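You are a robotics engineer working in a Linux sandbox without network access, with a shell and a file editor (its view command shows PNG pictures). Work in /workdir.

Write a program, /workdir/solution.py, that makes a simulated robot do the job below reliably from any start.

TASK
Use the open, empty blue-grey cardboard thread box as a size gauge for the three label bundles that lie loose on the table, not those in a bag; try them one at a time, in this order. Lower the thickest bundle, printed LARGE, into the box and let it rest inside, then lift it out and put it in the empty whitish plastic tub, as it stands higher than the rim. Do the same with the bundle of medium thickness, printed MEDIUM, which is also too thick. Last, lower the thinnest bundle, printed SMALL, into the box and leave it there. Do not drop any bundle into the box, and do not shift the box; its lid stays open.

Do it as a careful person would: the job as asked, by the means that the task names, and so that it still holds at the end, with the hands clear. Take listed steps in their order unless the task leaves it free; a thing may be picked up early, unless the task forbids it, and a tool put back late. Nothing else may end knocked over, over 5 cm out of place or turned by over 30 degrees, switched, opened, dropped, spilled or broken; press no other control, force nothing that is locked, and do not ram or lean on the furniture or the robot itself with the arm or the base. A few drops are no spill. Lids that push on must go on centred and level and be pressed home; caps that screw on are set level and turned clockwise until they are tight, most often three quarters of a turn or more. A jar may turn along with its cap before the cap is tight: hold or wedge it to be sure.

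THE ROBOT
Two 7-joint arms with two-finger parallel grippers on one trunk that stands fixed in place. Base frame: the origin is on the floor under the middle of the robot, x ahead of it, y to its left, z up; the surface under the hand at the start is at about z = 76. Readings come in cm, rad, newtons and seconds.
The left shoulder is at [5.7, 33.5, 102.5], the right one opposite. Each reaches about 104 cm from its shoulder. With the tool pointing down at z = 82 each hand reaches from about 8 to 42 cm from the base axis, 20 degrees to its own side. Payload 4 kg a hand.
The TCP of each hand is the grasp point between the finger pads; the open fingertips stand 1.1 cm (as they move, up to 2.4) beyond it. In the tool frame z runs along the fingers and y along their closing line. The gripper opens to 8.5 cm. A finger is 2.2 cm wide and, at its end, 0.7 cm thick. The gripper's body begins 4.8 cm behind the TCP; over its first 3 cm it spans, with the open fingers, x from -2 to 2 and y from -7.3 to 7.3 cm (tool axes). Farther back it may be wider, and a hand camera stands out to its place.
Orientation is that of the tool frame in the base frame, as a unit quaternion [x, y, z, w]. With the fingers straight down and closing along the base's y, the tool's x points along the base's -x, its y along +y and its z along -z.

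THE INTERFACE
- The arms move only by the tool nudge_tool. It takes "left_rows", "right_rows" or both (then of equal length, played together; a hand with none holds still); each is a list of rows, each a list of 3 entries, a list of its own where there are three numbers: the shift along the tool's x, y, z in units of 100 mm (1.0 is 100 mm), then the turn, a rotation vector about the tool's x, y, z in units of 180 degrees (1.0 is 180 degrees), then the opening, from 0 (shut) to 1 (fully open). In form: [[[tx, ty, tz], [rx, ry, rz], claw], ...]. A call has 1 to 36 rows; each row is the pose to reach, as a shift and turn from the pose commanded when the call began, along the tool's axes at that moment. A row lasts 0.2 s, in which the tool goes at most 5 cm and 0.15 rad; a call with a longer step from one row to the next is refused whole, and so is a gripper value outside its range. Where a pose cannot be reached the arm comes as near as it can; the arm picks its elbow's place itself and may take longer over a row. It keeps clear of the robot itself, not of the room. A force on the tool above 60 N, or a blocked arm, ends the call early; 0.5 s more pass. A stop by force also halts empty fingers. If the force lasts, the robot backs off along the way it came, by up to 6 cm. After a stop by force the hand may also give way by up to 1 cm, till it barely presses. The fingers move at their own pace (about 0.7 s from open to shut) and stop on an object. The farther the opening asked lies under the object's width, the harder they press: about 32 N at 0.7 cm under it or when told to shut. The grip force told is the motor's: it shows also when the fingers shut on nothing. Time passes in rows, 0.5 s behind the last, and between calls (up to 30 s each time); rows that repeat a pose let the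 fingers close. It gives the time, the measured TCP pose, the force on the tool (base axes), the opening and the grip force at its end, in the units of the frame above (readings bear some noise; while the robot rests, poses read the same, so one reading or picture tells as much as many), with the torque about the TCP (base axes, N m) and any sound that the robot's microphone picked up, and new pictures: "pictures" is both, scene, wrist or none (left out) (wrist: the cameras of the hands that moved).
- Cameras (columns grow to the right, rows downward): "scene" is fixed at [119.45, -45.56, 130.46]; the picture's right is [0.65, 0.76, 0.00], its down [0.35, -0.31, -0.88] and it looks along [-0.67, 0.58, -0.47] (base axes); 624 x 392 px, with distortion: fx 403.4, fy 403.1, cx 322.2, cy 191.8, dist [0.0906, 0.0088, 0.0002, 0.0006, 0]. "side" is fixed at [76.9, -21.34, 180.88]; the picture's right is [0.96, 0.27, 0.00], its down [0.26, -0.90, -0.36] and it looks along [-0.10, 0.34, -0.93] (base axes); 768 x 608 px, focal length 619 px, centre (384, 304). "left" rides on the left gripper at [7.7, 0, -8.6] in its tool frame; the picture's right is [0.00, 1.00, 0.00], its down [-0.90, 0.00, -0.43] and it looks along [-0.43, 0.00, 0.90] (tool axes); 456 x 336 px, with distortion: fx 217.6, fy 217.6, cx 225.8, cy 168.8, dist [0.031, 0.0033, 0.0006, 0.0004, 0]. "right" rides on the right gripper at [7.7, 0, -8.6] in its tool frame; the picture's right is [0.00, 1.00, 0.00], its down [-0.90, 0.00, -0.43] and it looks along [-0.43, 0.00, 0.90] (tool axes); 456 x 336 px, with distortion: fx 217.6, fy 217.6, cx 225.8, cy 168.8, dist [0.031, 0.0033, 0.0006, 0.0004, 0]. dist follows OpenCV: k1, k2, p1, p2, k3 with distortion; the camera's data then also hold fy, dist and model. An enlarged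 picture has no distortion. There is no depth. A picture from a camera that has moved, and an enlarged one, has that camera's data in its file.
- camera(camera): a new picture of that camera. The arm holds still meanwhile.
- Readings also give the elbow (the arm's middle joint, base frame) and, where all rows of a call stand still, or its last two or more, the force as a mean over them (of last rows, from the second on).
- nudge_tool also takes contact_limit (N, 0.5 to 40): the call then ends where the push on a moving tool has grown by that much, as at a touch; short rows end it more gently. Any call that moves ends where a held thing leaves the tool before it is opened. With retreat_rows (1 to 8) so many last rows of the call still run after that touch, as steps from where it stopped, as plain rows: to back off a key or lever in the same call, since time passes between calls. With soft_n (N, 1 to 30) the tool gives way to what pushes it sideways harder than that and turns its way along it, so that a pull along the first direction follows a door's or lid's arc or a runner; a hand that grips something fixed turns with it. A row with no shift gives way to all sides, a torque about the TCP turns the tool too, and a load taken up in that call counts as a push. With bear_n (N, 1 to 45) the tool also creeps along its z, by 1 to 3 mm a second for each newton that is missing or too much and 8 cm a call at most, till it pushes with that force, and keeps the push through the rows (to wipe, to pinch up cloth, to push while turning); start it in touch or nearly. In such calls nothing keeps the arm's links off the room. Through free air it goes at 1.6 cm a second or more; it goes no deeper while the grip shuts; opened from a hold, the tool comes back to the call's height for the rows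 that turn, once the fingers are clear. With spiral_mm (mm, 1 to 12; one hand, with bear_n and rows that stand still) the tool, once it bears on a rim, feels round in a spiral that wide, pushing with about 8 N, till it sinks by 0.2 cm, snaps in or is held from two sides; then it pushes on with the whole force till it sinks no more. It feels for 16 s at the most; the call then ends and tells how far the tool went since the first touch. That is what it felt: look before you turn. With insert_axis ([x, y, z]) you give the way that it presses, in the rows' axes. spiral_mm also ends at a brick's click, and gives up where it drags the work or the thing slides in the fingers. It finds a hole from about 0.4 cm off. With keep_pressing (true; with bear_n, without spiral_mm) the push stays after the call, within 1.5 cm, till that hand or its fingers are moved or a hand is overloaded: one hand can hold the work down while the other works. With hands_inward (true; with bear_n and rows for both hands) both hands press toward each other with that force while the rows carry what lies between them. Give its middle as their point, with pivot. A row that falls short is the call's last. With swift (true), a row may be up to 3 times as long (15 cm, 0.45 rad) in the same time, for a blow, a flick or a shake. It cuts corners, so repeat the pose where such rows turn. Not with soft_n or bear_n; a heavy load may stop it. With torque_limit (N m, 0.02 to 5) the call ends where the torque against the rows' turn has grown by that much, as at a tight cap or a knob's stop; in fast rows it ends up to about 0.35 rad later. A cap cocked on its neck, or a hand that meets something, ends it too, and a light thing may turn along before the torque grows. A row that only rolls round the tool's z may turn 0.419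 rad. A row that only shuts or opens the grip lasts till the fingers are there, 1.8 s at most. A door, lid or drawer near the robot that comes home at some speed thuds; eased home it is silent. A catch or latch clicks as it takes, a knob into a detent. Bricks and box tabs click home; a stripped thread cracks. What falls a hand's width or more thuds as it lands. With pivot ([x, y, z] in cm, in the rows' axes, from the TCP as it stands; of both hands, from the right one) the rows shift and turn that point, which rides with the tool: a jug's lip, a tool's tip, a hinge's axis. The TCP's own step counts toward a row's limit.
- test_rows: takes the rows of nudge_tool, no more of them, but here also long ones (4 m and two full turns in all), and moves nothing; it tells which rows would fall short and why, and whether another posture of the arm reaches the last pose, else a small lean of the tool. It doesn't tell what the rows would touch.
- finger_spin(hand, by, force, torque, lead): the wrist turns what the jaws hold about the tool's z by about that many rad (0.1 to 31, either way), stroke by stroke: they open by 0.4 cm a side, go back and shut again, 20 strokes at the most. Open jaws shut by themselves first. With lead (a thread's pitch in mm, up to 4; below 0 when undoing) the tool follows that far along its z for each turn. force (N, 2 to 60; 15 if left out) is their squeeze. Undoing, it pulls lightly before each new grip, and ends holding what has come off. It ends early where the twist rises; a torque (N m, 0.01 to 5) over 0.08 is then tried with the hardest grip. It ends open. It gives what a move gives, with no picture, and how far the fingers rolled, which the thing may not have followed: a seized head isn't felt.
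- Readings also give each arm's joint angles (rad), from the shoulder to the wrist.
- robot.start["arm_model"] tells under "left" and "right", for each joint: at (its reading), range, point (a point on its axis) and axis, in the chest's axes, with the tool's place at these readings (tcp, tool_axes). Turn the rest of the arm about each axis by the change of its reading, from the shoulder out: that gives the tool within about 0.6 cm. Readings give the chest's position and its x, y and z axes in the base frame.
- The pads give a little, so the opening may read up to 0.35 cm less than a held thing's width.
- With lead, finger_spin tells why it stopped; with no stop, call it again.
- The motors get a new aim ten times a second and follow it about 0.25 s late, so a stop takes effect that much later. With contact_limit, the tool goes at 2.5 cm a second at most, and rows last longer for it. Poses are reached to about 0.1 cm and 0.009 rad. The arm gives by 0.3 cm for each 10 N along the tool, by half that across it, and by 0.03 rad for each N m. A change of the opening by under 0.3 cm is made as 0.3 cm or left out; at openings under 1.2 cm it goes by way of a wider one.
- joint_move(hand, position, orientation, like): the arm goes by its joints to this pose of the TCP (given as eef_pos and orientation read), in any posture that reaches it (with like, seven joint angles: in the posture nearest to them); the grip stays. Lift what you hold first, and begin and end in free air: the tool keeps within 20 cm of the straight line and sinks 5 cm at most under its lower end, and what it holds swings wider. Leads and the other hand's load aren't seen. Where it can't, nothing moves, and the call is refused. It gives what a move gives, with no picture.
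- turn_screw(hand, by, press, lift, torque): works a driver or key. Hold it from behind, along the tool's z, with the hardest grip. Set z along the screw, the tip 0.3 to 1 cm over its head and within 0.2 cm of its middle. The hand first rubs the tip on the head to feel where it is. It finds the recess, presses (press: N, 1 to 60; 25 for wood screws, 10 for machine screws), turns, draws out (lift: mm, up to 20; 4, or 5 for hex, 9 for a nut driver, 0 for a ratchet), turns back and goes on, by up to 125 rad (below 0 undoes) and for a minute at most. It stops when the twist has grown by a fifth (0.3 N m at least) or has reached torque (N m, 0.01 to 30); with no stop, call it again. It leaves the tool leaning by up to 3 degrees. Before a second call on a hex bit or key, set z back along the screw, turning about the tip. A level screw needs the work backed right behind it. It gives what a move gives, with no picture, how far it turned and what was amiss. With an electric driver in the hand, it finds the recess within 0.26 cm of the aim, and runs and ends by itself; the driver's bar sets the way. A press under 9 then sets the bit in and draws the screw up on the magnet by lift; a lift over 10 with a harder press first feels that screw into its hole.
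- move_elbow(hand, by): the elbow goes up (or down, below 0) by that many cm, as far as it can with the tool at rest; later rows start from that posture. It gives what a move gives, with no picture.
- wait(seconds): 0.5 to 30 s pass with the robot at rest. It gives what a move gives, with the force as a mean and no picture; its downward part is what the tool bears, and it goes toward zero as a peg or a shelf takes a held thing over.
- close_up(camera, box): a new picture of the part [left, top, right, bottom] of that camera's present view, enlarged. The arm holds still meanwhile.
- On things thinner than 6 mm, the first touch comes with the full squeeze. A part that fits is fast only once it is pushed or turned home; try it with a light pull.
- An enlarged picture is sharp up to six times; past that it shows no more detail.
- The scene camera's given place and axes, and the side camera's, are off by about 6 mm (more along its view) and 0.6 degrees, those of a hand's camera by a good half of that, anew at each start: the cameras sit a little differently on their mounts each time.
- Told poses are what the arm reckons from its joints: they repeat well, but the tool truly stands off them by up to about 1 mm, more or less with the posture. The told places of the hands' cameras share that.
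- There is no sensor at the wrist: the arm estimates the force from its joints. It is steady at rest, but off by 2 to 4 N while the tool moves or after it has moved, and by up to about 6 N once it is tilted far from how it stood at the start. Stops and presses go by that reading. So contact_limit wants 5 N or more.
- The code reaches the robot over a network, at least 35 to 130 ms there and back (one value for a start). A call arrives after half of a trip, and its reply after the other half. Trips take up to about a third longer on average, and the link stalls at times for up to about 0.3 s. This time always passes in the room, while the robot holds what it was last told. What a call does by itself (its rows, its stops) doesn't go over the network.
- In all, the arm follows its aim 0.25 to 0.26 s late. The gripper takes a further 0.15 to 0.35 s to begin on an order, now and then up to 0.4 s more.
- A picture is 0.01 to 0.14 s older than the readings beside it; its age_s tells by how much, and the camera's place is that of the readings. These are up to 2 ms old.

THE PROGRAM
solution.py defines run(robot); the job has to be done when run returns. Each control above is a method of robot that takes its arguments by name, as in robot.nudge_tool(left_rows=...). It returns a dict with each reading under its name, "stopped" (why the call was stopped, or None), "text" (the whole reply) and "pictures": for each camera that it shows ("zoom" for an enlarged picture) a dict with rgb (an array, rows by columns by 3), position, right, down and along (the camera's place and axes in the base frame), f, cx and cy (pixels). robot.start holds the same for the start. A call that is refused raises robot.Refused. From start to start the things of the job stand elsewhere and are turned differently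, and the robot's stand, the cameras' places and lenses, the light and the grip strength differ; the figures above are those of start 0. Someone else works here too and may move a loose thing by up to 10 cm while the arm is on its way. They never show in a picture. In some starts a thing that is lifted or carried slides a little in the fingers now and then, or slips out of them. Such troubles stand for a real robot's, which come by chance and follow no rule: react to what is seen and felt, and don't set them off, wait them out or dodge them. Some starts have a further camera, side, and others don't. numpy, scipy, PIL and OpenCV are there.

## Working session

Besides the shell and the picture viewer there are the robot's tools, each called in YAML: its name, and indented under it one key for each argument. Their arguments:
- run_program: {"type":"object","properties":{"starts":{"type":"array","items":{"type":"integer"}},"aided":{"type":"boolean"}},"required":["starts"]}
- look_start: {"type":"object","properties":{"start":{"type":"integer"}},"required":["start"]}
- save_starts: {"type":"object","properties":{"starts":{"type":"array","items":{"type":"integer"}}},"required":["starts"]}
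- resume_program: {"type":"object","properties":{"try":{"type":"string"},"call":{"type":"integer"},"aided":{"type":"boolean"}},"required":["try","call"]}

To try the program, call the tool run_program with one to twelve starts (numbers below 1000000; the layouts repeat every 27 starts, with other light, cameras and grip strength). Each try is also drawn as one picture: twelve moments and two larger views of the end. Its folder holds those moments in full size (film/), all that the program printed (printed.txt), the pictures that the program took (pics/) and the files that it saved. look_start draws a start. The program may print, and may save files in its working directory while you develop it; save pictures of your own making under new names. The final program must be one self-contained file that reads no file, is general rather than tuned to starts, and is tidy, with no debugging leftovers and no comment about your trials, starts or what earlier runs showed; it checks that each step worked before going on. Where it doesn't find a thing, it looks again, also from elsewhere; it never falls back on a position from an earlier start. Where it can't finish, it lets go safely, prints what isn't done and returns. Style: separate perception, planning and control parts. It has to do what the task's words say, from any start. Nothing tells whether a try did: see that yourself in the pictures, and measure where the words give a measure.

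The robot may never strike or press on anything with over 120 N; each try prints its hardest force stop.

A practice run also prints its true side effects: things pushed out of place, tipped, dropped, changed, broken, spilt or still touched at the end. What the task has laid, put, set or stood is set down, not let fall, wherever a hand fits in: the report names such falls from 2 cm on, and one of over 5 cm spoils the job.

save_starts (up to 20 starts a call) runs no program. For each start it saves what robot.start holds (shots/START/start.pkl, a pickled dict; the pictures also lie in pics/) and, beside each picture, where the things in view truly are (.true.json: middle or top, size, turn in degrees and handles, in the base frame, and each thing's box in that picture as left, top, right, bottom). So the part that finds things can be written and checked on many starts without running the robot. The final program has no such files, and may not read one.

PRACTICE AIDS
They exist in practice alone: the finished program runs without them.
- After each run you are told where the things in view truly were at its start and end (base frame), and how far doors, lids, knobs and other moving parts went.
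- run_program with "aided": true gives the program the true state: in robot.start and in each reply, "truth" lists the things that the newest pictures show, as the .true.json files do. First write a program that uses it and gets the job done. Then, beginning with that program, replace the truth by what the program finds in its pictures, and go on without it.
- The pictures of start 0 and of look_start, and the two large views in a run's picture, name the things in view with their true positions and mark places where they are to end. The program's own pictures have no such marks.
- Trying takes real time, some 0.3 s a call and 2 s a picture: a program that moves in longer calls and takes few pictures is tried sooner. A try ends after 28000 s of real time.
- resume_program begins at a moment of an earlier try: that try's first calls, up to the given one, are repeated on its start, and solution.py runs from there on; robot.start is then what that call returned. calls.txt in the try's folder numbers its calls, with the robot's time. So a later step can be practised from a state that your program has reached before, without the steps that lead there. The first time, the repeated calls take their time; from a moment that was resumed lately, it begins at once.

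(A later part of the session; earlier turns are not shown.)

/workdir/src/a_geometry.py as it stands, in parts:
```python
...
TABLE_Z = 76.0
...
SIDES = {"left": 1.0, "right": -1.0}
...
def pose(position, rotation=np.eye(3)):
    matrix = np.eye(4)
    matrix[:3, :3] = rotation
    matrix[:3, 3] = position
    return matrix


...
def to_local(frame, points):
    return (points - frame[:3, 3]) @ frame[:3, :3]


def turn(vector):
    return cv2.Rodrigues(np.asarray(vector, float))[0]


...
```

run_program:
  starts: [3,5,12,17]
  aided: true

```text
start 3: the program ran to its end; ended at 42 s after 28 calls; force stops 0; side effects: none; picture: runs/007_start3/film.png
truly, at the start (base frame, cm): bundle of 200 LARGE labels middle [55.2, -1.4, 77.6], turned -119.0 degrees; top thread box middle [81.6, -14.7, 82.4], turned -89.0 degrees; spare tub middle [92.4, 13.3, 81.9], turned -105.0 degrees; bundle of 150 MEDIUM labels middle [44.8, 14.8, 77.2], turned -102.0 degrees; bundle of 100 SMALL labels middle [36.1, -5.7, 76.8], turned -172.0 degrees; ribbon end of the tied rolls middle [37.5, -26.1, 83.7], its own corners [[42.2, -22.5, 82.7], [32.2, -24.4, 80.8], [31.7, -23.9, 84.2], [42.2, -22.5, 86.2]], 53% lying open; tied label rolls middle [36.7, -21.3, 81.6], turned -90.0 degrees; size label middle [49.4, -17.3, 78.1], its own corners [[46.5, -16.0, 77.1], [47.0, -19.5, 77.6], [52.3, -18.5, 79.0], [51.8, -15.1, 78.6]], 100% lying open; care label middle [50.6, -14.6, 78.1], its own corners [[47.7, -16.1, 77.5], [50.5, -17.9, 78.4], [53.5, -13.2, 78.6], [50.7, -11.3, 77.8]], 100% lying open; care label middle [49.9, -15.5, 77.9], its own corners [[49.2, -12.3, 77.5], [46.9, -14.8, 76.8], [50.6, -18.7, 78.4], [53.0, -16.2, 79.0]], 100% lying open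; size label middle [49.8, -18.8, 78.3], its own corners [[51.2, -15.7, 78.3], [47.8, -16.4, 77.2], [48.5, -21.8, 78.6], [51.8, -21.1, 79.4]], 100% lying open; care label middle [49.9, -21.4, 78.5], its own corners [[47.2, -23.0, 77.5], [49.8, -24.7, 78.8], [52.7, -19.9, 79.4], [49.9, -18.2, 78.0]], 100% lying open; care label middle [49.6, -13.7, 77.4], its own corners [[52.6, -12.6, 78.1], [50.1, -10.4, 77.3], [46.6, -14.8, 76.7], [49.1, -17.0, 77.5]], 100% lying open; size label middle [51.8, -13.9, 78.2], its own corners [[48.9, -12.5, 77.3], [49.3, -16.0, 77.8], [54.7, -15.3, 79.0], [54.3, -11.8, 78.7]], 100% lying open; size label middle [48.3, -16.6, 76.9], its own corners [[45.6, -18.3, 76.0], [48.6, -19.9, 76.8], [51.0, -14.9, 77.8], [48.0, -13.3, 76.8]], 100% lying open; care label middle [52.2, -13.4, 78.0], its own corners [[55.3, -12.2, 78.5], [52.5, -10.1, 77.8], [49.1, -14.5, 77.6], [51.8, -16.6, 78.3]], 100% lying open
truly, at the end (base frame, cm): bundle of 200 LARGE labels middle [55.2, -1.4, 77.6], turned -119.0 degrees; top thread box middle [81.6, -14.7, 82.4], turned -89.0 degrees; spare tub middle [92.4, 13.3, 81.9], turned -105.0 degrees; bundle of 150 MEDIUM labels middle [44.8, 14.8, 77.2], turned -102.0 degrees; bundle of 100 SMALL labels middle [36.1, -5.7, 76.8], turned -172.0 degrees; middle thread box lid middle [81.7, -15.4, 81.1], turned to -0.0 degrees (shut 0.0, open 150.0); top thread box lid middle [92.0, -14.5, 86.5], turned to 150.0 degrees (shut 0.0, open 150.0); middle thread box middle [81.7, -15.4, 79.8], turned -91.0 degrees; bottom thread box lid middle [82.0, -14.9, 78.5], turned to -0.0 degrees (shut 0.0, open 150.0); bottom thread box middle [82.0, -14.9, 77.2], turned -88.0 degrees; thread spool middle [79.7, -26.1,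 77.3], turned -89.0 degrees; thread spool middle [74.7, -25.7, 77.3], turned -89.0 degrees; thread spool middle [79.8, -28.1, 77.3], turned -89.0 degrees; thread spool middle [74.7, -28.2, 77.3], turned -89.0 degrees; thread spool middle [79.8, -29.9, 77.3], turned -89.0 degrees; thread tray middle [77.3, -28.9, 77.0], turned -89.0 degrees
truly, parts that move: top thread box lid turns from 0 (shut) to 150 (open) degrees: 150 at the start, 150 to 150 on the way, 150 at the end; middle thread box lid turns from 0 (shut) to 150 (open) degrees: -0 at the start, -0 to -0 on the way, -0 at the end; bottom thread box lid turns from 0 (shut) to 150 (open) degrees: -0 at the start, -0 to -0 on the way, -0 at the end
right 4.2 err 0.08 0.4 slack 18.9 roll 40 [0.098, 0.14, 0.417, 1.48, -0.058, 1.539, 1.131] None
left 6.6 err 0.09 0.2 slack 5.7 roll -56 [0.803, 0.74, 0.117, 0.798, -0.079, 1.609, 1.375] None
left 9.5 err 0.06 0.3 slack 30.4 roll 20 [0.935, -0.168, 0.236, 1.93, 0.056, 0.934, -0.038] None
left 11.8 err 0.06 0.4 slack 11.8 roll 20 [0.56, 0.499, 0.503, 1.159, -0.326, 1.117, 0.216] None
left 14.3 err 0.06 0.3 slack 8.7 roll 86 [0.613, 0.695, 0.735, 1.009, -0.442, 1.576, -0.864] None
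left 17.0 err 0.06 0.1 slack 3.6 roll 20 [0.349, 0.983, 0.471, 0.628, -0.489, 0.998, 0.182] None
left 20.4 err 0.10 0.2 slack 18.9 roll -40 [0.168, 0.131, 0.49, 1.491, -0.063, 1.532, 1.136] None
right 23.7 err 0.04 0.1 slack 5.7 roll 56 [0.754, 0.74, -0.007, 0.803, 0.002, 1.6, 1.335] None
right 26.6 err 0.10 0.5 slack 30.4 roll -20 [0.805, -0.164, 0.133, 1.93, 0.017, 0.929, 0.002] None
right 28.9 err 0.09 0.3 slack 11.8 roll -20 [0.496, 0.483, 0.379, 1.166, -0.244, 1.093, 0.171] None
right 31.3 err 0.12 0.1 slack 8.7 roll -86 [0.564, 0.677, 0.621, 1.0, -0.374, 1.564, -0.904] None
right 34.2 err 0.08 0.1 slack 25.8 roll -20 [0.733, 0.382, 0.227, 1.765, -0.185, 0.572, 0.173] None
right 36.7 err 0.09 0.3 slack 23.1 roll -20 [0.984, 0.447, 0.15, 1.67, -0.148, 0.592, 0.14] None
right 39.2 err 0.09 0.2 slack 41.0 roll -20 [0.925, 0.016, 0.209, 2.278, -0.049, 0.412, 0.077] None
right 42.2 err 0.08 0.1 slack 7.3 roll -20 [0.41, 0.826, 0.445, 0.902, -0.41, 1.044, 0.206] None
done

start 5: the program ran to its end; ended at 41 s after 28 calls; force stops 0; side effects: none; picture: runs/007_start5/film.png
truly, at the start (base frame, cm): bundle of 200 LARGE labels middle [70.2, -11.6, 77.6], turned -127.0 degrees; top thread box middle [81.6, -24.7, 82.4], turned -89.0 degrees; spare tub middle [70.3, 9.6, 81.9], turned -89.0 degrees; bundle of 150 MEDIUM labels middle [48.5, -13.4, 77.2], turned -158.0 degrees; bundle of 100 SMALL labels middle [45.2, 13.1, 76.8], turned -42.0 degrees; ribbon end of the tied rolls middle [37.5, -36.1, 83.7], its own corners [[42.2, -32.5, 82.7], [32.2, -34.4, 80.8], [31.7, -33.9, 84.2], [42.2, -32.5, 86.2]], 53% lying open; tied label rolls middle [36.7, -31.3, 81.6], turned -90.0 degrees; concrete weight middle [48.2, 31.1, 78.6],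 turned -90.0 degrees; care label middle [49.7, -31.3, 78.5], its own corners [[47.1, -33.0, 77.3], [49.7, -34.5, 78.9], [52.3, -29.6, 79.6], [49.7, -28.0, 77.8]], 100% lying open; care label middle [52.3, -32.4, 79.5], its own corners [[54.9, -30.4, 79.6], [51.6, -29.2, 79.7], [49.6, -34.4, 79.5], [52.9, -35.6, 79.6]], 100% lying open; size label middle [49.2, -28.5, 77.9], its own corners [[50.3, -25.4, 78.0], [47.2, -26.4, 76.6], [48.1, -31.6, 78.2], [51.2, -30.7, 79.5]], 100% lying open; size label middle [48.2, -26.9, 77.4], its own corners [[45.4, -25.9, 76.1], [46.1, -29.3, 76.6], [51.1, -27.9, 78.7], [50.4, -24.5, 78.1]], 100% lying open; care label middle [49.5, -24.2, 77.6], its own corners [[46.8, -25.8, 76.8], [49.6, -27.5, 77.9], [52.4, -22.7, 78.4], [49.5, -21.0, 77.3]], 100% lying open; care label middle [49.0, -25.2, 77.4], its own corners [[48.2, -22.1, 76.7], [46.0, -24.7, 76.1], [49.7, -28.4, 78.0], [51.9, -25.8, 78.8]], 100% lying open; size label middle [52.7, -29.8, 78.7], its own corners [[55.7, -31.0, 78.9], [55.1, -27.6, 78.4], [49.7, -28.7, 78.0], [50.3, -32.0, 78.9]], 100% lying open; size label middle [50.9, -23.5, 77.9], its own corners [[48.1, -22.2, 76.7], [48.4, -25.7, 77.2], [53.6, -24.8, 79.1], [53.3, -21.4, 78.6]], 100% lying open
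truly, at the end (base frame, cm): bundle of 200 LARGE labels middle [70.2, -11.6, 77.6], turned -127.0 degrees; top thread box middle [81.6, -24.7, 82.4], turned -89.0 degrees; spare tub middle [70.3, 9.6, 81.9], turned -89.0 degrees; bundle of 150 MEDIUM labels middle [48.5, -13.4, 77.2], turned -158.0 degrees; bundle of 100 SMALL labels middle [45.2, 13.1, 76.8], turned -42.0 degrees; middle thread box lid middle [81.7, -25.4, 81.1], turned to -0.0 degrees (shut 0.0, open 150.0); top thread box lid middle [92.0, -24.5, 86.5], turned to 150.0 degrees (shut 0.0, open 150.0); middle thread box middle [81.7, -25.4, 79.8], turned -91.0 degrees; bottom thread box lid middle [82.0, -24.9, 78.5], turned to -0.0 degrees (shut 0.0, open 150.0); bottom thread box middle [82.0, -24.9, 77.2], turned -88.0 degrees; thread spool middle [79.7, -36.1, 77.3], turned -89.0 degrees; thread spool middle [74.7, -35.7, 77.3], turned -89.0 degrees; thread spool middle [79.8, -38.1, 77.3], turned -89.0 degrees; thread spool middle [74.7, -38.2, 77.3], turned -89.0 degrees; thread spool middle [79.8, -39.9, 77.3], turned -89.0 degrees; size label middle [62.8, -31.0, 78.7], its own corners [[62.9, -27.7, 78.4], [59.9, -29.4, 78.8], [62.6, -34.3, 79.0], [65.6, -32.6, 78.4]], 100% lying open
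truly, parts that move: middle thread box lid turns from 0 (shut) to 150 (open) degrees: -0 at the start, -0 to -0 on the way, -0 at the end; top thread box lid turns from 0 (shut) to 150 (open) degrees: 150 at the start, 150 to 150 on the way, 150 at the end; bottom thread box lid turns from 0 (shut) to 150 (open) degrees: -0 at the start, -0 to -0 on the way, -0 at the end
right 4.0 err 0.09 0.3 slack 18.4 roll 40 [-0.929, 0.216, -0.86, 1.457, 0.162, 1.538, 0.89] None
left 6.2 err 0.06 0.1 slack 5.5 roll -56 [0.688, 0.749, -0.185, 0.799, 0.124, 1.602, 1.272] None
left 9.3 err 0.08 0.2 slack 30.3 roll 20 [0.616, -0.154, -0.031, 1.918, -0.017, 0.941, 0.031] None
left 11.7 err 0.12 0.3 slack 11.7 roll 20 [0.398, 0.48, 0.204, 1.15, -0.134, 1.089, 0.099] None
left 14.4 err 0.07 0.4 slack 8.6 roll 86 [0.482, 0.653, 0.431, 1.0, -0.257, 1.534, -0.981] None
left 17.2 err 0.09 0.1 slack 15.1 roll 20 [0.442, 0.552, 0.164, 1.33, -0.136, 0.831, 0.106] None
left 20.0 err 0.14 0.5 slack 18.8 roll -40 [-0.093, 0.127, 0.192, 1.482, -0.031, 1.531, 1.1] None
right 23.1 err 0.10 0.5 slack 5.2 roll 56 [0.469, 0.881, -0.937, 0.768, 0.675, 1.717, 1.019] None
right 26.2 err 0.06 0.2 slack 30.1 roll -20 [-0.358, -0.22, -0.787, 1.902, -0.295, 0.977, 0.326] None
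right 28.6 err 0.07 0.5 slack 11.3 roll -20 [-0.07, 0.564, -0.677, 1.127, 0.443, 1.138, -0.257] None
right 31.3 err 0.09 0.2 slack 8.2 roll -86 [0.105, 0.672, -0.401, 0.977, 0.25, 1.532, -1.295] None
right 34.0 err 0.07 0.4 slack 17.1 roll -20 [-0.042, 0.665, -0.63, 1.408, 0.578, 0.785, -0.4] None
right 35.8 err 0.11 0.5 slack 35.6 roll -20 [-0.253, 0.225, -0.801, 2.098, 0.429, 0.475, -0.405] None
right 37.8 err 0.04 0.4 slack 23.9 roll -20 [0.358, 0.565, -0.784, 1.677, 0.71, 0.705, -0.581] None
right 40.9 err 0.05 0.2 slack 8.3 roll -20 [-0.141, 0.831, -0.6, 0.977, 0.546, 1.021, -0.276] None
done

start 12: the program ran to its end; ended at 45 s after 28 calls; force stops 0; side effects: none; picture: runs/007_start12/film.png
truly, at the start (base frame, cm): bundle of 200 LARGE labels middle [75.6, 4.9, 77.6], turned -20.0 degrees; top thread box middle [76.6, -14.7, 82.4], turned -89.0 degrees; spare tub middle [61.3, 4.2, 81.9], turned -178.0 degrees; bundle of 150 MEDIUM labels middle [33.0, -5.9, 77.2], turned -161.0 degrees; bundle of 100 SMALL labels middle [36.5, 13.9, 76.8], turned -95.0 degrees; ribbon end of the tied rolls middle [32.5, -26.1, 83.7], its own corners [[37.2, -22.5, 82.7], [27.2, -24.4, 80.8], [26.7, -23.9, 84.2], [37.2, -22.5, 86.2]], 53% lying open; tied label rolls middle [31.7, -21.3, 81.6], turned -90.0 degrees; concrete weight middle [43.2, 41.1, 78.6], turned -90.0 degrees; size label middle [44.4, -17.3, 78.1], its own corners [[41.5, -16.0, 77.1], [42.0, -19.5, 77.6], [47.3, -18.5, 79.0], [46.8, -15.1, 78.6]], 100% lying open; care label middle [45.6, -14.6, 78.1], its own corners [[42.7, -16.1, 77.5], [45.5, -17.9, 78.4], [48.5, -13.2, 78.6], [45.7, -11.3, 77.8]], 100% lying open; size label middle [44.8, -18.8, 78.3], its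 own corners [[46.2, -15.7, 78.3], [42.8, -16.4, 77.2], [43.5, -21.8, 78.6], [46.8, -21.1, 79.4]], 100% lying open; care label middle [44.9, -15.5, 77.9], its own corners [[44.2, -12.3, 77.5], [41.9, -14.8, 76.8], [45.6, -18.7, 78.4], [48.0, -16.2, 79.0]], 100% lying open; care label middle [44.9, -21.4, 78.5], its own corners [[42.2, -23.0, 77.5], [44.8, -24.7, 78.8], [47.7, -19.9, 79.4], [44.9, -18.2, 78.0]], 100% lying open; size label middle [46.8, -13.9, 78.2], its own corners [[43.9, -12.5, 77.3], [44.3, -16.0, 77.8], [49.7, -15.3, 79.0], [49.3, -11.8, 78.7]], 100% lying open; care label middle [47.5, -22.7, 79.5], its own corners [[50.3, -20.9, 79.4], [47.1, -19.4, 79.4], [44.7, -24.4, 79.6], [47.9, -25.9, 79.7]], 100% lying open; size label middle [47.7, -19.8, 78.7], its own corners [[50.7, -21.0, 78.9], [50.1, -17.6, 78.4], [44.7, -18.7, 78.1], [45.3, -22.0, 78.8]], 100% lying open
truly, at the end (base frame, cm): bundle of 200 LARGE labels middle [75.6, 4.9, 77.6], turned -20.0 degrees; top thread box middle [76.6, -14.7, 82.4], turned -89.0 degrees; spare tub middle [61.3, 4.2, 81.9], turned -178.0 degrees; bundle of 150 MEDIUM labels middle [33.0, -5.9, 77.2], turned -161.0 degrees; bundle of 100 SMALL labels middle [36.5, 13.9, 76.8], turned -95.0 degrees; middle thread box lid middle [76.7, -15.4, 81.1], turned to -0.0 degrees (shut 0.0, open 150.0); top thread box lid middle [87.0, -14.5, 86.5], turned to 150.0 degrees (shut 0.0, open 150.0); middle thread box middle [76.7, -15.4, 79.8], turned -91.0 degrees; bottom thread box lid middle [77.0, -14.9, 78.5], turned to -0.0 degrees (shut 0.0, open 150.0); bottom thread box middle [77.0, -14.9, 77.2], turned -88.0 degrees; thread spool middle [74.7, -26.1, 77.3], turned -89.0 degrees; thread spool middle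 [69.7, -25.7, 77.3], turned -89.0 degrees; thread spool middle [74.8, -28.1, 77.3], turned -89.0 degrees; thread spool middle [69.7, -28.2, 77.3], turned -89.0 degrees; thread spool middle [74.8, -29.9, 77.3], turned -89.0 degrees; thread tray middle [72.3, -28.9, 77.0], turned -89.0 degrees
truly, parts that move: middle thread box lid turns from 0 (shut) to 150 (open) degrees: -0 at the start, -0 to -0 on the way, -0 at the end; top thread box lid turns from 0 (shut) to 150 (open) degrees: 150 at the start, 150 to 150 on the way, 150 at the end; bottom thread box lid turns from 0 (shut) to 150 (open) degrees: -0 at the start, -0 to -0 on the way, -0 at the end
right 4.2 err 0.06 0.0 slack 18.9 roll 40 [0.108, 0.134, 0.424, 1.484, -0.056, 1.534, 1.127] None
left 7.4 err 0.07 0.2 slack 5.3 roll -56 [0.597, 0.777, -0.449, 0.792, 0.311, 1.621, 1.18] None
left 11.2 err 0.03 0.2 slack 30.1 roll 20 [0.332, -0.148, -0.264, 1.908, -0.087, 0.948, 0.106] None
left 13.7 err 0.13 0.2 slack 11.5 roll 20 [0.23, 0.48, -0.096, 1.155, 0.056, 1.073, -0.028] None
left 16.2 err 0.02 0.3 slack 8.4 roll 86 [0.353, 0.634, 0.154, 1.0, -0.093, 1.51, -1.08] None
left 19.3 err 0.04 0.1 slack 20.1 roll 20 [0.365, 0.426, -0.166, 1.545, 0.117, 0.744, -0.084] None
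left 22.0 err 0.06 0.2 slack 18.6 roll -40 [-0.316, 0.14, -0.075, 1.47, 0.007, 1.534, 1.059] None
right 25.1 err 0.09 0.4 slack 5.6 roll 56 [0.763, 0.744, 0.007, 0.794, -0.005, 1.611, 1.335] None
right 28.0 err 0.09 0.1 slack 30.4 roll -20 [0.819, -0.159, 0.138, 1.923, 0.028, 0.937, -0.016] None
right 31.1 err 0.11 0.3 slack 11.8 roll -20 [0.503, 0.483, 0.387, 1.164, -0.251, 1.096, 0.173] None
right 34.4 err 0.07 0.2 slack 8.7 roll -86 [0.569, 0.679, 0.632, 1.0, -0.377, 1.564, -0.901] None
right 37.3 err 0.06 0.1 slack 6.8 roll -20 [0.606, 0.869, 0.288, 0.878, -0.283, 0.988, 0.148] None
right 40.2 err 0.09 0.2 slack 42.5 roll -20 [0.918, -0.054, 0.138, 2.325, 0.003, 0.433, 0.019] None
right 42.0 err 0.09 0.5 slack 28.2 roll -20 [1.058, 0.346, 0.087, 1.843, -0.068, 0.525, 0.072] None
right 44.9 err 0.04 0.4 slack 11.7 roll -20 [0.393, 0.682, 0.293, 1.152, -0.271, 0.906, 0.178] None
done

start 17: the program ran to its end; ended at 45 s after 28 calls; force stops 0; side effects: none; picture: runs/007_start17/film.png
truly, at the start (base frame, cm): bundle of 200 LARGE labels middle [67.8, 13.1, 77.6], turned -131.0 degrees; top thread box middle [81.6, -19.8, 82.4], turned -89.0 degrees; spare tub middle [81.0, -3.6, 81.9], turned 146.0 degrees; bundle of 150 MEDIUM labels middle [50.6, -7.6, 77.2], turned 126.0 degrees; bundle of 100 SMALL labels middle [60.3, 17.8, 76.8], turned -167.0 degrees; ribbon end of the tied rolls middle [37.5, -31.1, 83.7], its own corners [[42.2, -27.5, 82.7], [32.2, -29.4, 80.8], [31.7, -28.9, 84.2], [42.2, -27.5, 86.2]], 53% lying open; tied label rolls middle [36.7, -26.3, 81.6], turned -90.0 degrees; concrete weight middle [48.2, 36.1, 78.6], turned -90.0 degrees; care label middle [49.6, -19.3, 77.7], its own corners [[46.8,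 -20.7, 76.8], [49.5, -22.6, 77.9], [52.5, -17.9, 78.5], [49.7, -16.0, 77.4]], 100% lying open; size label middle [48.2, -21.9, 77.4], its own corners [[45.3, -21.0, 76.1], [46.1, -24.4, 76.7], [51.1, -22.8, 78.7], [50.3, -19.5, 78.1]], 100% lying open; care label middle [49.0, -20.2, 77.5], its own corners [[48.3, -17.1, 76.8], [46.1, -19.7, 76.1], [49.8, -23.4, 78.1], [52.0, -20.8, 78.9]], 100% lying open; size label middle [49.3, -23.6, 78.0], its own corners [[50.4, -20.4, 78.1], [47.2, -21.4, 76.6], [48.1, -26.6, 78.3], [51.3, -25.7, 79.5]], 100% lying open; size label middle [50.9, -18.6, 78.0], its own corners [[48.2, -17.2, 76.7], [48.4, -20.7, 77.3], [53.7, -20.0, 79.2], [53.4, -16.6, 78.7]], 100% lying open; care label middle [51.5, -18.1, 77.9], its own corners [[54.5, -16.9, 78.7], [51.9, -14.9, 77.5], [48.5, -19.3, 77.1], [51.0, -21.4, 78.3]], 100% lying open; care label middle [49.0, -18.5, 77.0], its own corners [[51.9, -17.4, 78.1], [49.5, -15.3, 76.6], [46.0, -19.7, 76.1], [48.6, -21.8, 77.2]], 100% lying open; care label middle [49.6, -26.2, 78.4], its own corners [[47.1, -28.0, 77.2], [49.7, -29.5, 78.9], [52.2, -24.6, 79.6], [49.6, -23.0, 77.8]], 100% lying open
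truly, at the end (base frame, cm): bundle of 200 LARGE labels middle [67.8, 13.1, 77.6], turned -131.0 degrees; top thread box middle [81.6, -19.8, 82.4], turned -89.0 degrees; spare tub middle [81.0, -3.6, 81.9], turned 146.0 degrees; bundle of 150 MEDIUM labels middle [50.6, -7.6, 77.2], turned 126.0 degrees; bundle of 100 SMALL labels middle [60.3, 17.8, 76.8], turned -167.0 degrees; middle thread box lid middle [81.7, -20.4, 81.1], turned to -0.0 degrees (shut 0.0, open 150.0); top thread box lid middle [92.0, -19.5, 86.5], turned to 150.0 degrees (shut 0.0, open 150.0); middle thread box middle [81.7, -20.4, 79.8], turned -91.0 degrees; bottom thread box lid middle [82.0, -19.9, 78.5], turned to -0.0 degrees (shut 0.0, open 150.0); bottom thread box middle [82.0, -19.9, 77.2], turned -88.0 degrees; thread spool middle [79.7, -31.1, 77.3], turned -89.0 degrees; thread spool middle [74.7, -30.7, 77.3], turned -89.0 degrees; thread spool middle [79.8, -33.1, 77.3], turned -89.0 degrees; thread spool middle [74.7, -33.2, 77.3], turned -89.0 degrees; thread spool middle [79.8, -34.9, 77.3], turned -89.0 degrees; thread tray middle [77.3, -33.9, 77.0], turned -89.0 degrees
truly, parts that move: top thread box lid turns from 0 (shut) to 150 (open) degrees: 150 at the start, 150 to 150 on the way, 150 at the end; middle thread box lid turns from 0 (shut) to 150 (open) degrees: -0 at the start, -0 to -0 on the way, -0 at the end; bottom thread box lid turns from 0 (shut) to 150 (open) degrees: -0 at the start, -0 to -0 on the way, -0 at the end
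right 4.2 err 0.05 0.4 slack 18.9 roll 40 [0.072, 0.138, 0.384, 1.478, -0.054, 1.539, 1.124] None
left 6.6 err 0.08 0.2 slack 5.4 roll -56 [0.681, 0.752, -0.209, 0.798, 0.143, 1.604, 1.265] None
left 9.4 err 0.07 0.1 slack 30.2 roll 20 [0.593, -0.152, -0.049, 1.92, -0.026, 0.937, 0.044] None
left 12.4 err 0.12 0.2 slack 11.6 roll 20 [0.387, 0.475, 0.185, 1.159, -0.124, 1.082, 0.086] None
left 15.7 err 0.05 0.3 slack 8.5 roll 86 [0.471, 0.654, 0.412, 0.991, -0.244, 1.541, -0.984] None
left 18.6 err 0.09 0.4 slack 3.5 roll 20 [0.49, 0.925, 0.133, 0.637, -0.126, 1.096, 0.056] None
left 22.6 err 0.12 0.1 slack 18.7 roll -40 [-0.099, 0.134, 0.173, 1.478, -0.021, 1.531, 1.087] None
right 25.6 err 0.10 0.3 slack 5.6 roll 56 [0.735, 0.742, -0.072, 0.801, 0.054, 1.602, 1.312] None
right 28.4 err 0.07 0.1 slack 30.3 roll -20 [0.771, -0.155, 0.101, 1.923, 0.016, 0.937, 0.0] None
right 30.7 err 0.06 0.3 slack 11.8 roll -20 [0.476, 0.485, 0.346, 1.157, -0.225, 1.098, 0.157] None
right 33.2 err 0.03 0.3 slack 8.7 roll -86 [0.543, 0.663, 0.562, 1.009, -0.333, 1.545, -0.927] None
right 37.0 err 0.04 0.2 slack 8.7 roll -20 [0.73, 0.803, 0.209, 1.002, -0.199, 0.916, 0.115] None
right 39.6 err 0.09 0.2 slack 32.2 roll -20 [0.719, 0.246, 0.255, 1.983, -0.169, 0.494, 0.175] None
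right 42.2 err 0.11 0.3 slack 11.5 roll -20 [0.841, 0.74, 0.188, 1.148, -0.187, 0.838, 0.126] None
right 44.9 err 0.07 0.2 slack 8.2 roll -20 [0.298, 0.784, 0.307, 0.962, -0.288, 0.997, 0.161] None
done
```

```bash
cd /workdir
python3 - <<'E'
import pickle,numpy as np,cv2
for n in (17,):
    log=pickle.load(open(f'runs/007_start{n}/log.pkl','rb'))
    ims=[l['pic']['rgb'][:,:,::-1] for l in log][:12]
    cv2.imwrite('v/a.png',np.vstack([np.hstack(ims[i:i+4]) for i in range(0,12,4)]))
print(log[0]['keys'])
for l in log[:3]:
    T=l['tool'];c=l['pic']
    print(np.round(T[:3,:3].T@(c['position']-T[:3,3]),2),np.round(T[:3,:3].T@c['along'],4),np.round(T[:3,:3].T@c['right'],4))
E
```

```text
['stopped', 'text', 'taken', 'truth', 'pictures']
[ 7.7   0.03 -8.64] [-0.4293 -0.0015  0.9031] [-0.0014  1.      0.0011]
[ 7.68  0.05 -8.67] [-0.4308 -0.0016  0.9025] [-0.0015  1.      0.0011]
[ 7.72  0.   -8.61] [-4.305e-01  5.000e-04  9.027e-01] [-5.e-04  1.e+00 -8.e-04]
```

View /workdir/v/a.png

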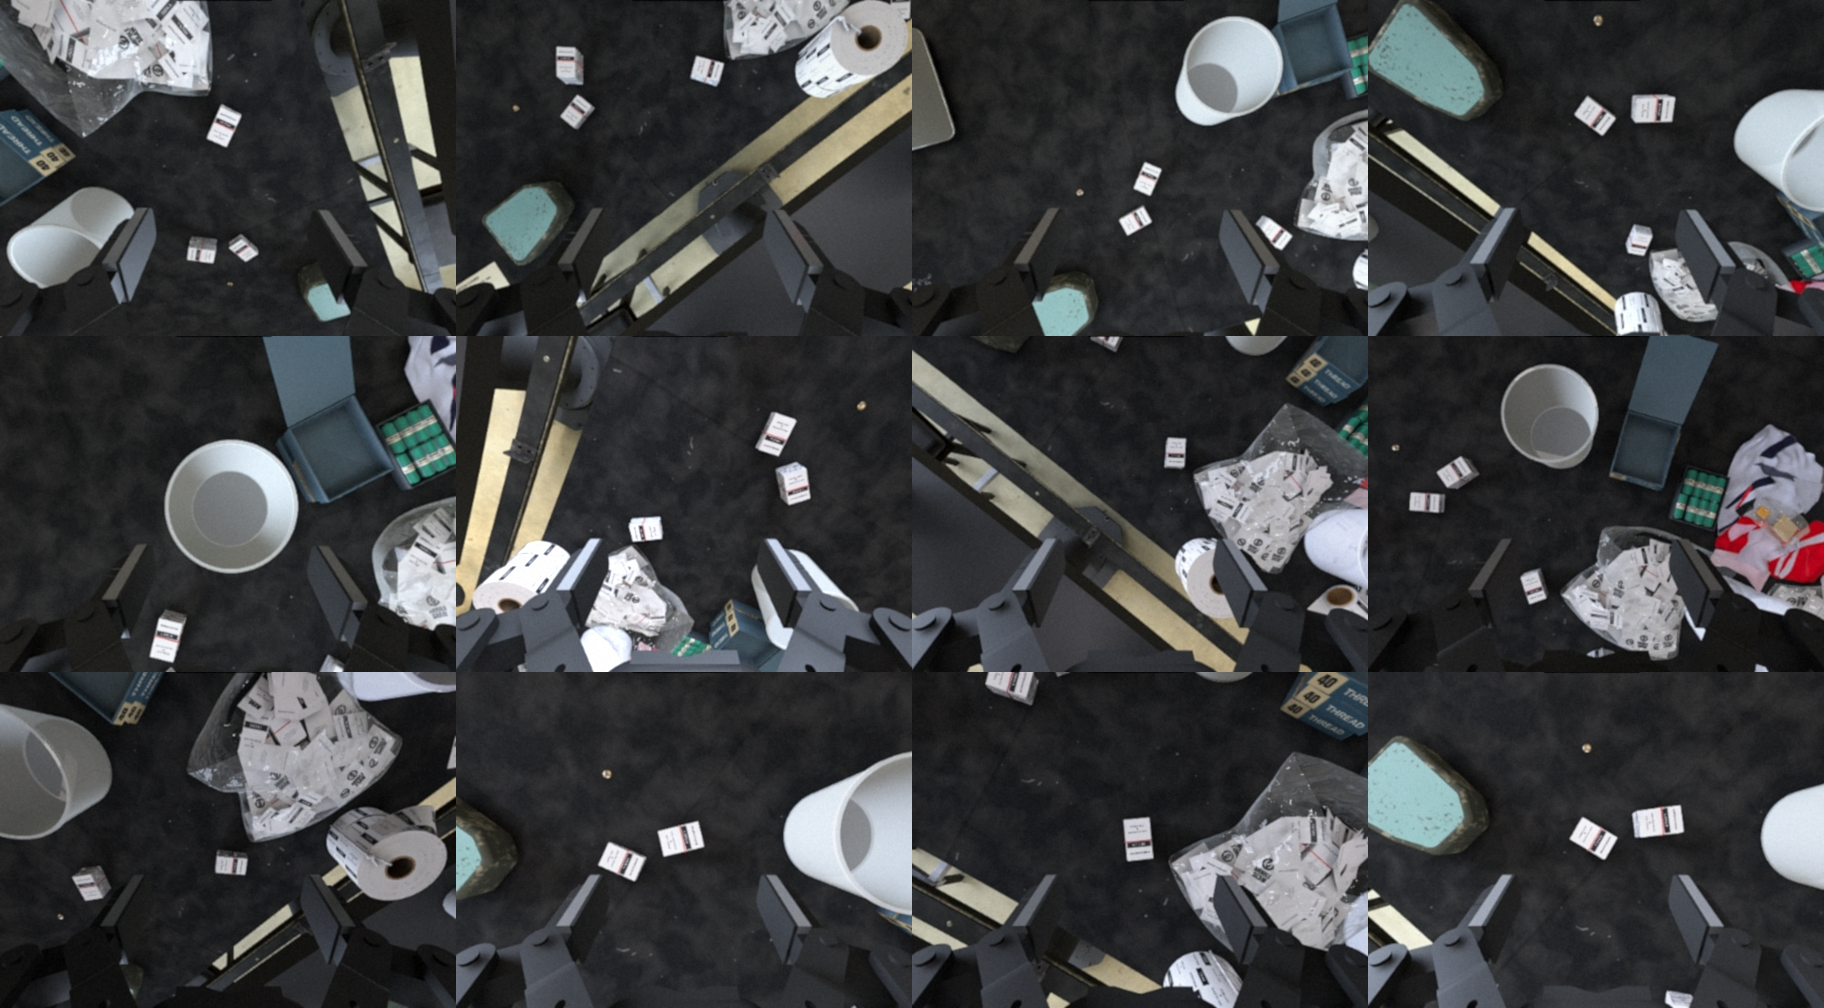

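```bash
cd /workdir; cat > /tmp/cal.py <<'E'
import sys,pickle,time
exec(open('src/a_geometry.py').read())
class View:
    def __init__(s,pic):
        s.rgb=pic['rgb']; 
        A=np.array([pic['right'],pic['down'],pic['along']]).T; U,_,V=np.linalg.svd(A)
        s.told=pose(pic['position'],U@V); s.frame=s.told
        s.K=np.array([[pic['f'],0,pic['cx']],[0,pic.get('fy',pic['f']),pic['cy']],[0,0,1.]]); s.dist=np.array(pic.get('dist',np.zeros(5)),float)
        s.grey=cv2.cvtColor(s.rgb,cv2.COLOR_RGB2GRAY).astype(np.float32)
    def project(s,P):
        L=to_local(s.frame,P); z=np.maximum(L[...,2],1e-3); x=L[...,0]/z; y=L[...,1]/z
        k1,k2,p1,p2,k3=s.dist; r2=x*x+y*y; f=1+r2*(k1+r2*(k2+r2*k3))
        x,y=x*f+2*p1*x*y+p2*(r2+2*x*x),y*f+p1*(r2+2*y*y)+2*p2*x*y
        return np.stack([s.K[0,0]*x+s.K[0,2]-OFF,s.K[1,1]*y+s.K[1,2]-OFF],-1)
OFF=float(sys.argv[1]) if len(sys.argv)>1 else 0.5
def mount(x): return pose(x[:3],turn(x[3:6]))
HAND=np.zeros((336,456),np.uint8)
cv2.fillPoly(HAND,[np.array([[0,275],[75,255],[125,195],[165,200],[165,255],[125,310],[330,310],[295,255],[295,200],[335,195],[385,255],[456,275],[456,336],[0,336]])],1)
S=5
def rect(v,z):
    X,Y=np.meshgrid(np.arange(25,100,1/S),np.arange(-45,45,1/S),indexing='ij'); P=np.stack([X,Y,X*0+z],-1)
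    uv=v.project(P).astype(np.float32)
    g=cv2.remap(v.grey,uv[...,0],uv[...,1],cv2.INTER_CUBIC)
    ok=cv2.remap(1-HAND,uv[...,0],uv[...,1],cv2.INTER_NEAREST)>0
    ok&=np.linalg.norm(P-v.frame[:3,3],axis=-1)<1.6*(v.frame[2,3]-z)
    return P,g,ok
def calibrate(views,z=TABLE_Z,plane=True):
    x=np.zeros(6)
    for it in range(2):
        maps=[]
        for v in views:
            v.frame=v.told@mount(x)
            P,g,ok=rect(v,z)
            lg=np.log(np.maximum(g,0)+8)
            med=np.median(g[ok]); bare=ok&(g<med*2.0)
            bare=cv2.erode(bare.astype(np.uint8),np.ones((25,25)))>0
            d=cv2.GaussianBlur(lg,(0,0),1.2)-cv2.GaussianBlur(lg,(0,0),5)
            maps.append((d,bare))
        obs=[]
        for i,j in itertools.combinations(range(len(views)),2):
            both=maps[i][1]&maps[j][1]; h=12; r=7 if it==0 else 3
            for a in range(h+r,both.shape[0]-h-r,10):
                for b in range(h+r,both.shape[1]-h-r,10):
                    if not both[a,b]: continue
                    c=cv2.matchTemplate(maps[j][0][a-h-r:a+h+r+1,b-h-r:b+h+r+1],maps[i][0][a-h:a+h+1,b-h:b+h+1],cv2.TM_CCOEFF_NORMED)
                    p,q=np.unravel_index(c.argmax(),c.shape)
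                    if c[p,q]<0.6 or min(p,q)==0 or max(p,q)==2*r: continue
                    dp=(c[p-1,q]-c[p+1,q])/(2*(c[p-1,q]-2*c[p,q]+c[p+1,q])); dq=(c[p,q-1]-c[p,q+1])/(2*(c[p,q-1]-2*c[p,q]+c[p,q+1]))
                    Q=P[a,b]+np.array([p+dp-r,q+dq-r,0])/S
                    obs.append((i,j,to_local(views[i].frame,P[a,b]),to_local(views[j].frame,Q)))
        I=np.array([o[0] for o in obs]);J=np.array([o[1] for o in obs]);A=np.array([o[2] for o in obs]);B=np.array([o[3] for o in obs])
        def hit(F,r):
            d=np.einsum('nij,nj->ni',F[:,:3,:3],r); o=F[:,:3,3]
            return (o+d*((z-o[:,2])/d[:,2])[:,None])[:,:2]
        def res(x):
            F=np.array([v.told@mount(x) for v in views])
            return np.r_[((hit(F[I],A)-hit(F[J],B))/0.1).ravel(),x[:3]/0.4,x[3:]/0.006]
        sol=least_squares(res,x,loss='soft_l1'); x=sol.x
        print('   ',len(obs),np.round(x[:3],2),np.round(np.degrees(x[3:]),2),'med %.2f -> %.2f'%(np.median(np.abs(res(x*0)))*.1,np.median(np.abs(sol.fun))*.1)) if it==1 else None
    for v in views: v.frame=v.told@mount(x)
    return x
if __name__=='__main__':
  for n in (3,5,12,17):
    log=pickle.load(open(f'runs/007_start{n}/log.pkl','rb'))
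    for h in SIDES:
        print(n,h)
        t=time.time()
        calibrate([View(l['pic']) for l in log if l['hand']==h and l['tag']=='survey'])
        calibrate([View(l['pic']) for l in log if l['hand']==h])
  print(time.time()-t)
E
python3 /tmp/cal.py 0.5
```

```text
3 left
    1117 [-0.18  0.24 -0.27] [ 0.33  0.23 -0.04] med 0.08 -> 0.04
    1209 [-0.16  0.23 -0.24] [ 0.31  0.21 -0.02] med 0.08 -> 0.05
3 right
    592 [ 0.35 -0.14  0.52] [-0.   -0.24  0.11] med 0.30 -> 0.05
    1971 [ 0.32 -0.08  0.52] [ 0.06 -0.2   0.14] med 0.19 -> 0.04
5 left
    653 [ 0.29 -0.4   0.61] [ 0.05 -0.17 -0.21] med 0.48 -> 0.04
    1094 [ 0.27 -0.32  0.63] [ 0.15 -0.16 -0.19] med 0.35 -> 0.05
5 right
    691 [-0.24  0.15  0.07] [ 0.   -0.45 -0.16] med 0.56 -> 0.03
    2226 [-0.2   0.1   0.08] [-0.06 -0.5  -0.15] med 0.16 -> 0.03
12 left
    620 [-0.11 -0.05  0.78] [-0.4  -0.03 -0.09] med 0.32 -> 0.03
    957 [-0.11 -0.    0.78] [-0.34 -0.02 -0.08] med 0.27 -> 0.03
12 right
    379 [-0.33 -0.08  0.  ] [-0.29 -0.18  0.04] med 0.46 -> 0.06
    1534 [-0.33 -0.1  -0.07] [-0.31 -0.18  0.04] med 0.13 -> 0.05
17 left
    818 [-0.34 -0.21  0.  ] [-0.   -0.13 -0.45] med 0.31 -> 0.04
    967 [-0.28 -0.25  0.02] [-0.05 -0.2  -0.47] med 0.28 -> 0.05
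17 right
    765 [-0.08 -0.01 -0.34] [-0.17  0.07 -0.26] med 0.17 -> 0.05
    2073 [-0.17  0.05 -0.31] [-0.12  0.18 -0.18] med 0.13 -> 0.04
1.4579393863677979
```

```bash
cd /workdir
cat > /tmp/t2.py <<'E'
import sys; sys.argv=['x']
exec(open('/tmp/cal.py').read().split("if __name__")[0])
rows=[];rows2=[]
for n in (3,5,12,17):
    log=pickle.load(open(f'runs/007_start{n}/log.pkl','rb'))
    V=[]
    for h in SIDES:
        vs=[View(l['pic']) for l in log if l['hand']==h and l['tag']=='survey']; calibrate(vs); V+=vs
    X,Y=np.meshgrid(np.arange(20,110,.25),np.arange(-55,55,.25),indexing='ij')
    col=[]
    for z in (77.2,84.):
        P=np.stack([X,Y,X*0+z],-1); M=[]
        for v in V:
            uv=v.project(P).astype(np.float32)
            ok=cv2.remap(1-HAND,uv[...,0],uv[...,1],cv2.INTER_NEAREST)>0
            g=cv2.remap(v.rgb.astype(np.float32),uv[...,0],uv[...,1],cv2.INTER_LINEAR)
            lv=np.percentile(v.grey[HAND==0],30)
            g=g/lv*35; g[~ok]=np.nan; M.append(g)
        M=np.array(M)
        col.append(np.nan_to_num(np.nanmin(M,0) if z<80 else np.nanmedian(M,0),nan=128))
    rows.append(np.vstack(col))
    rows2.append(np.vstack([l['pic']['rgb'] for l in log if l['tag'] in('box','tub')]))
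cv2.imwrite('v/a.png',np.clip(np.hstack(rows),0,255).astype(np.uint8)[:,:,::-1])
cv2.imwrite('v/b.png',np.hstack(rows2)[:,:,::-1])
E
python3 /tmp/t2.py >/dev/null 2>&1
```

```text
(no output)
```

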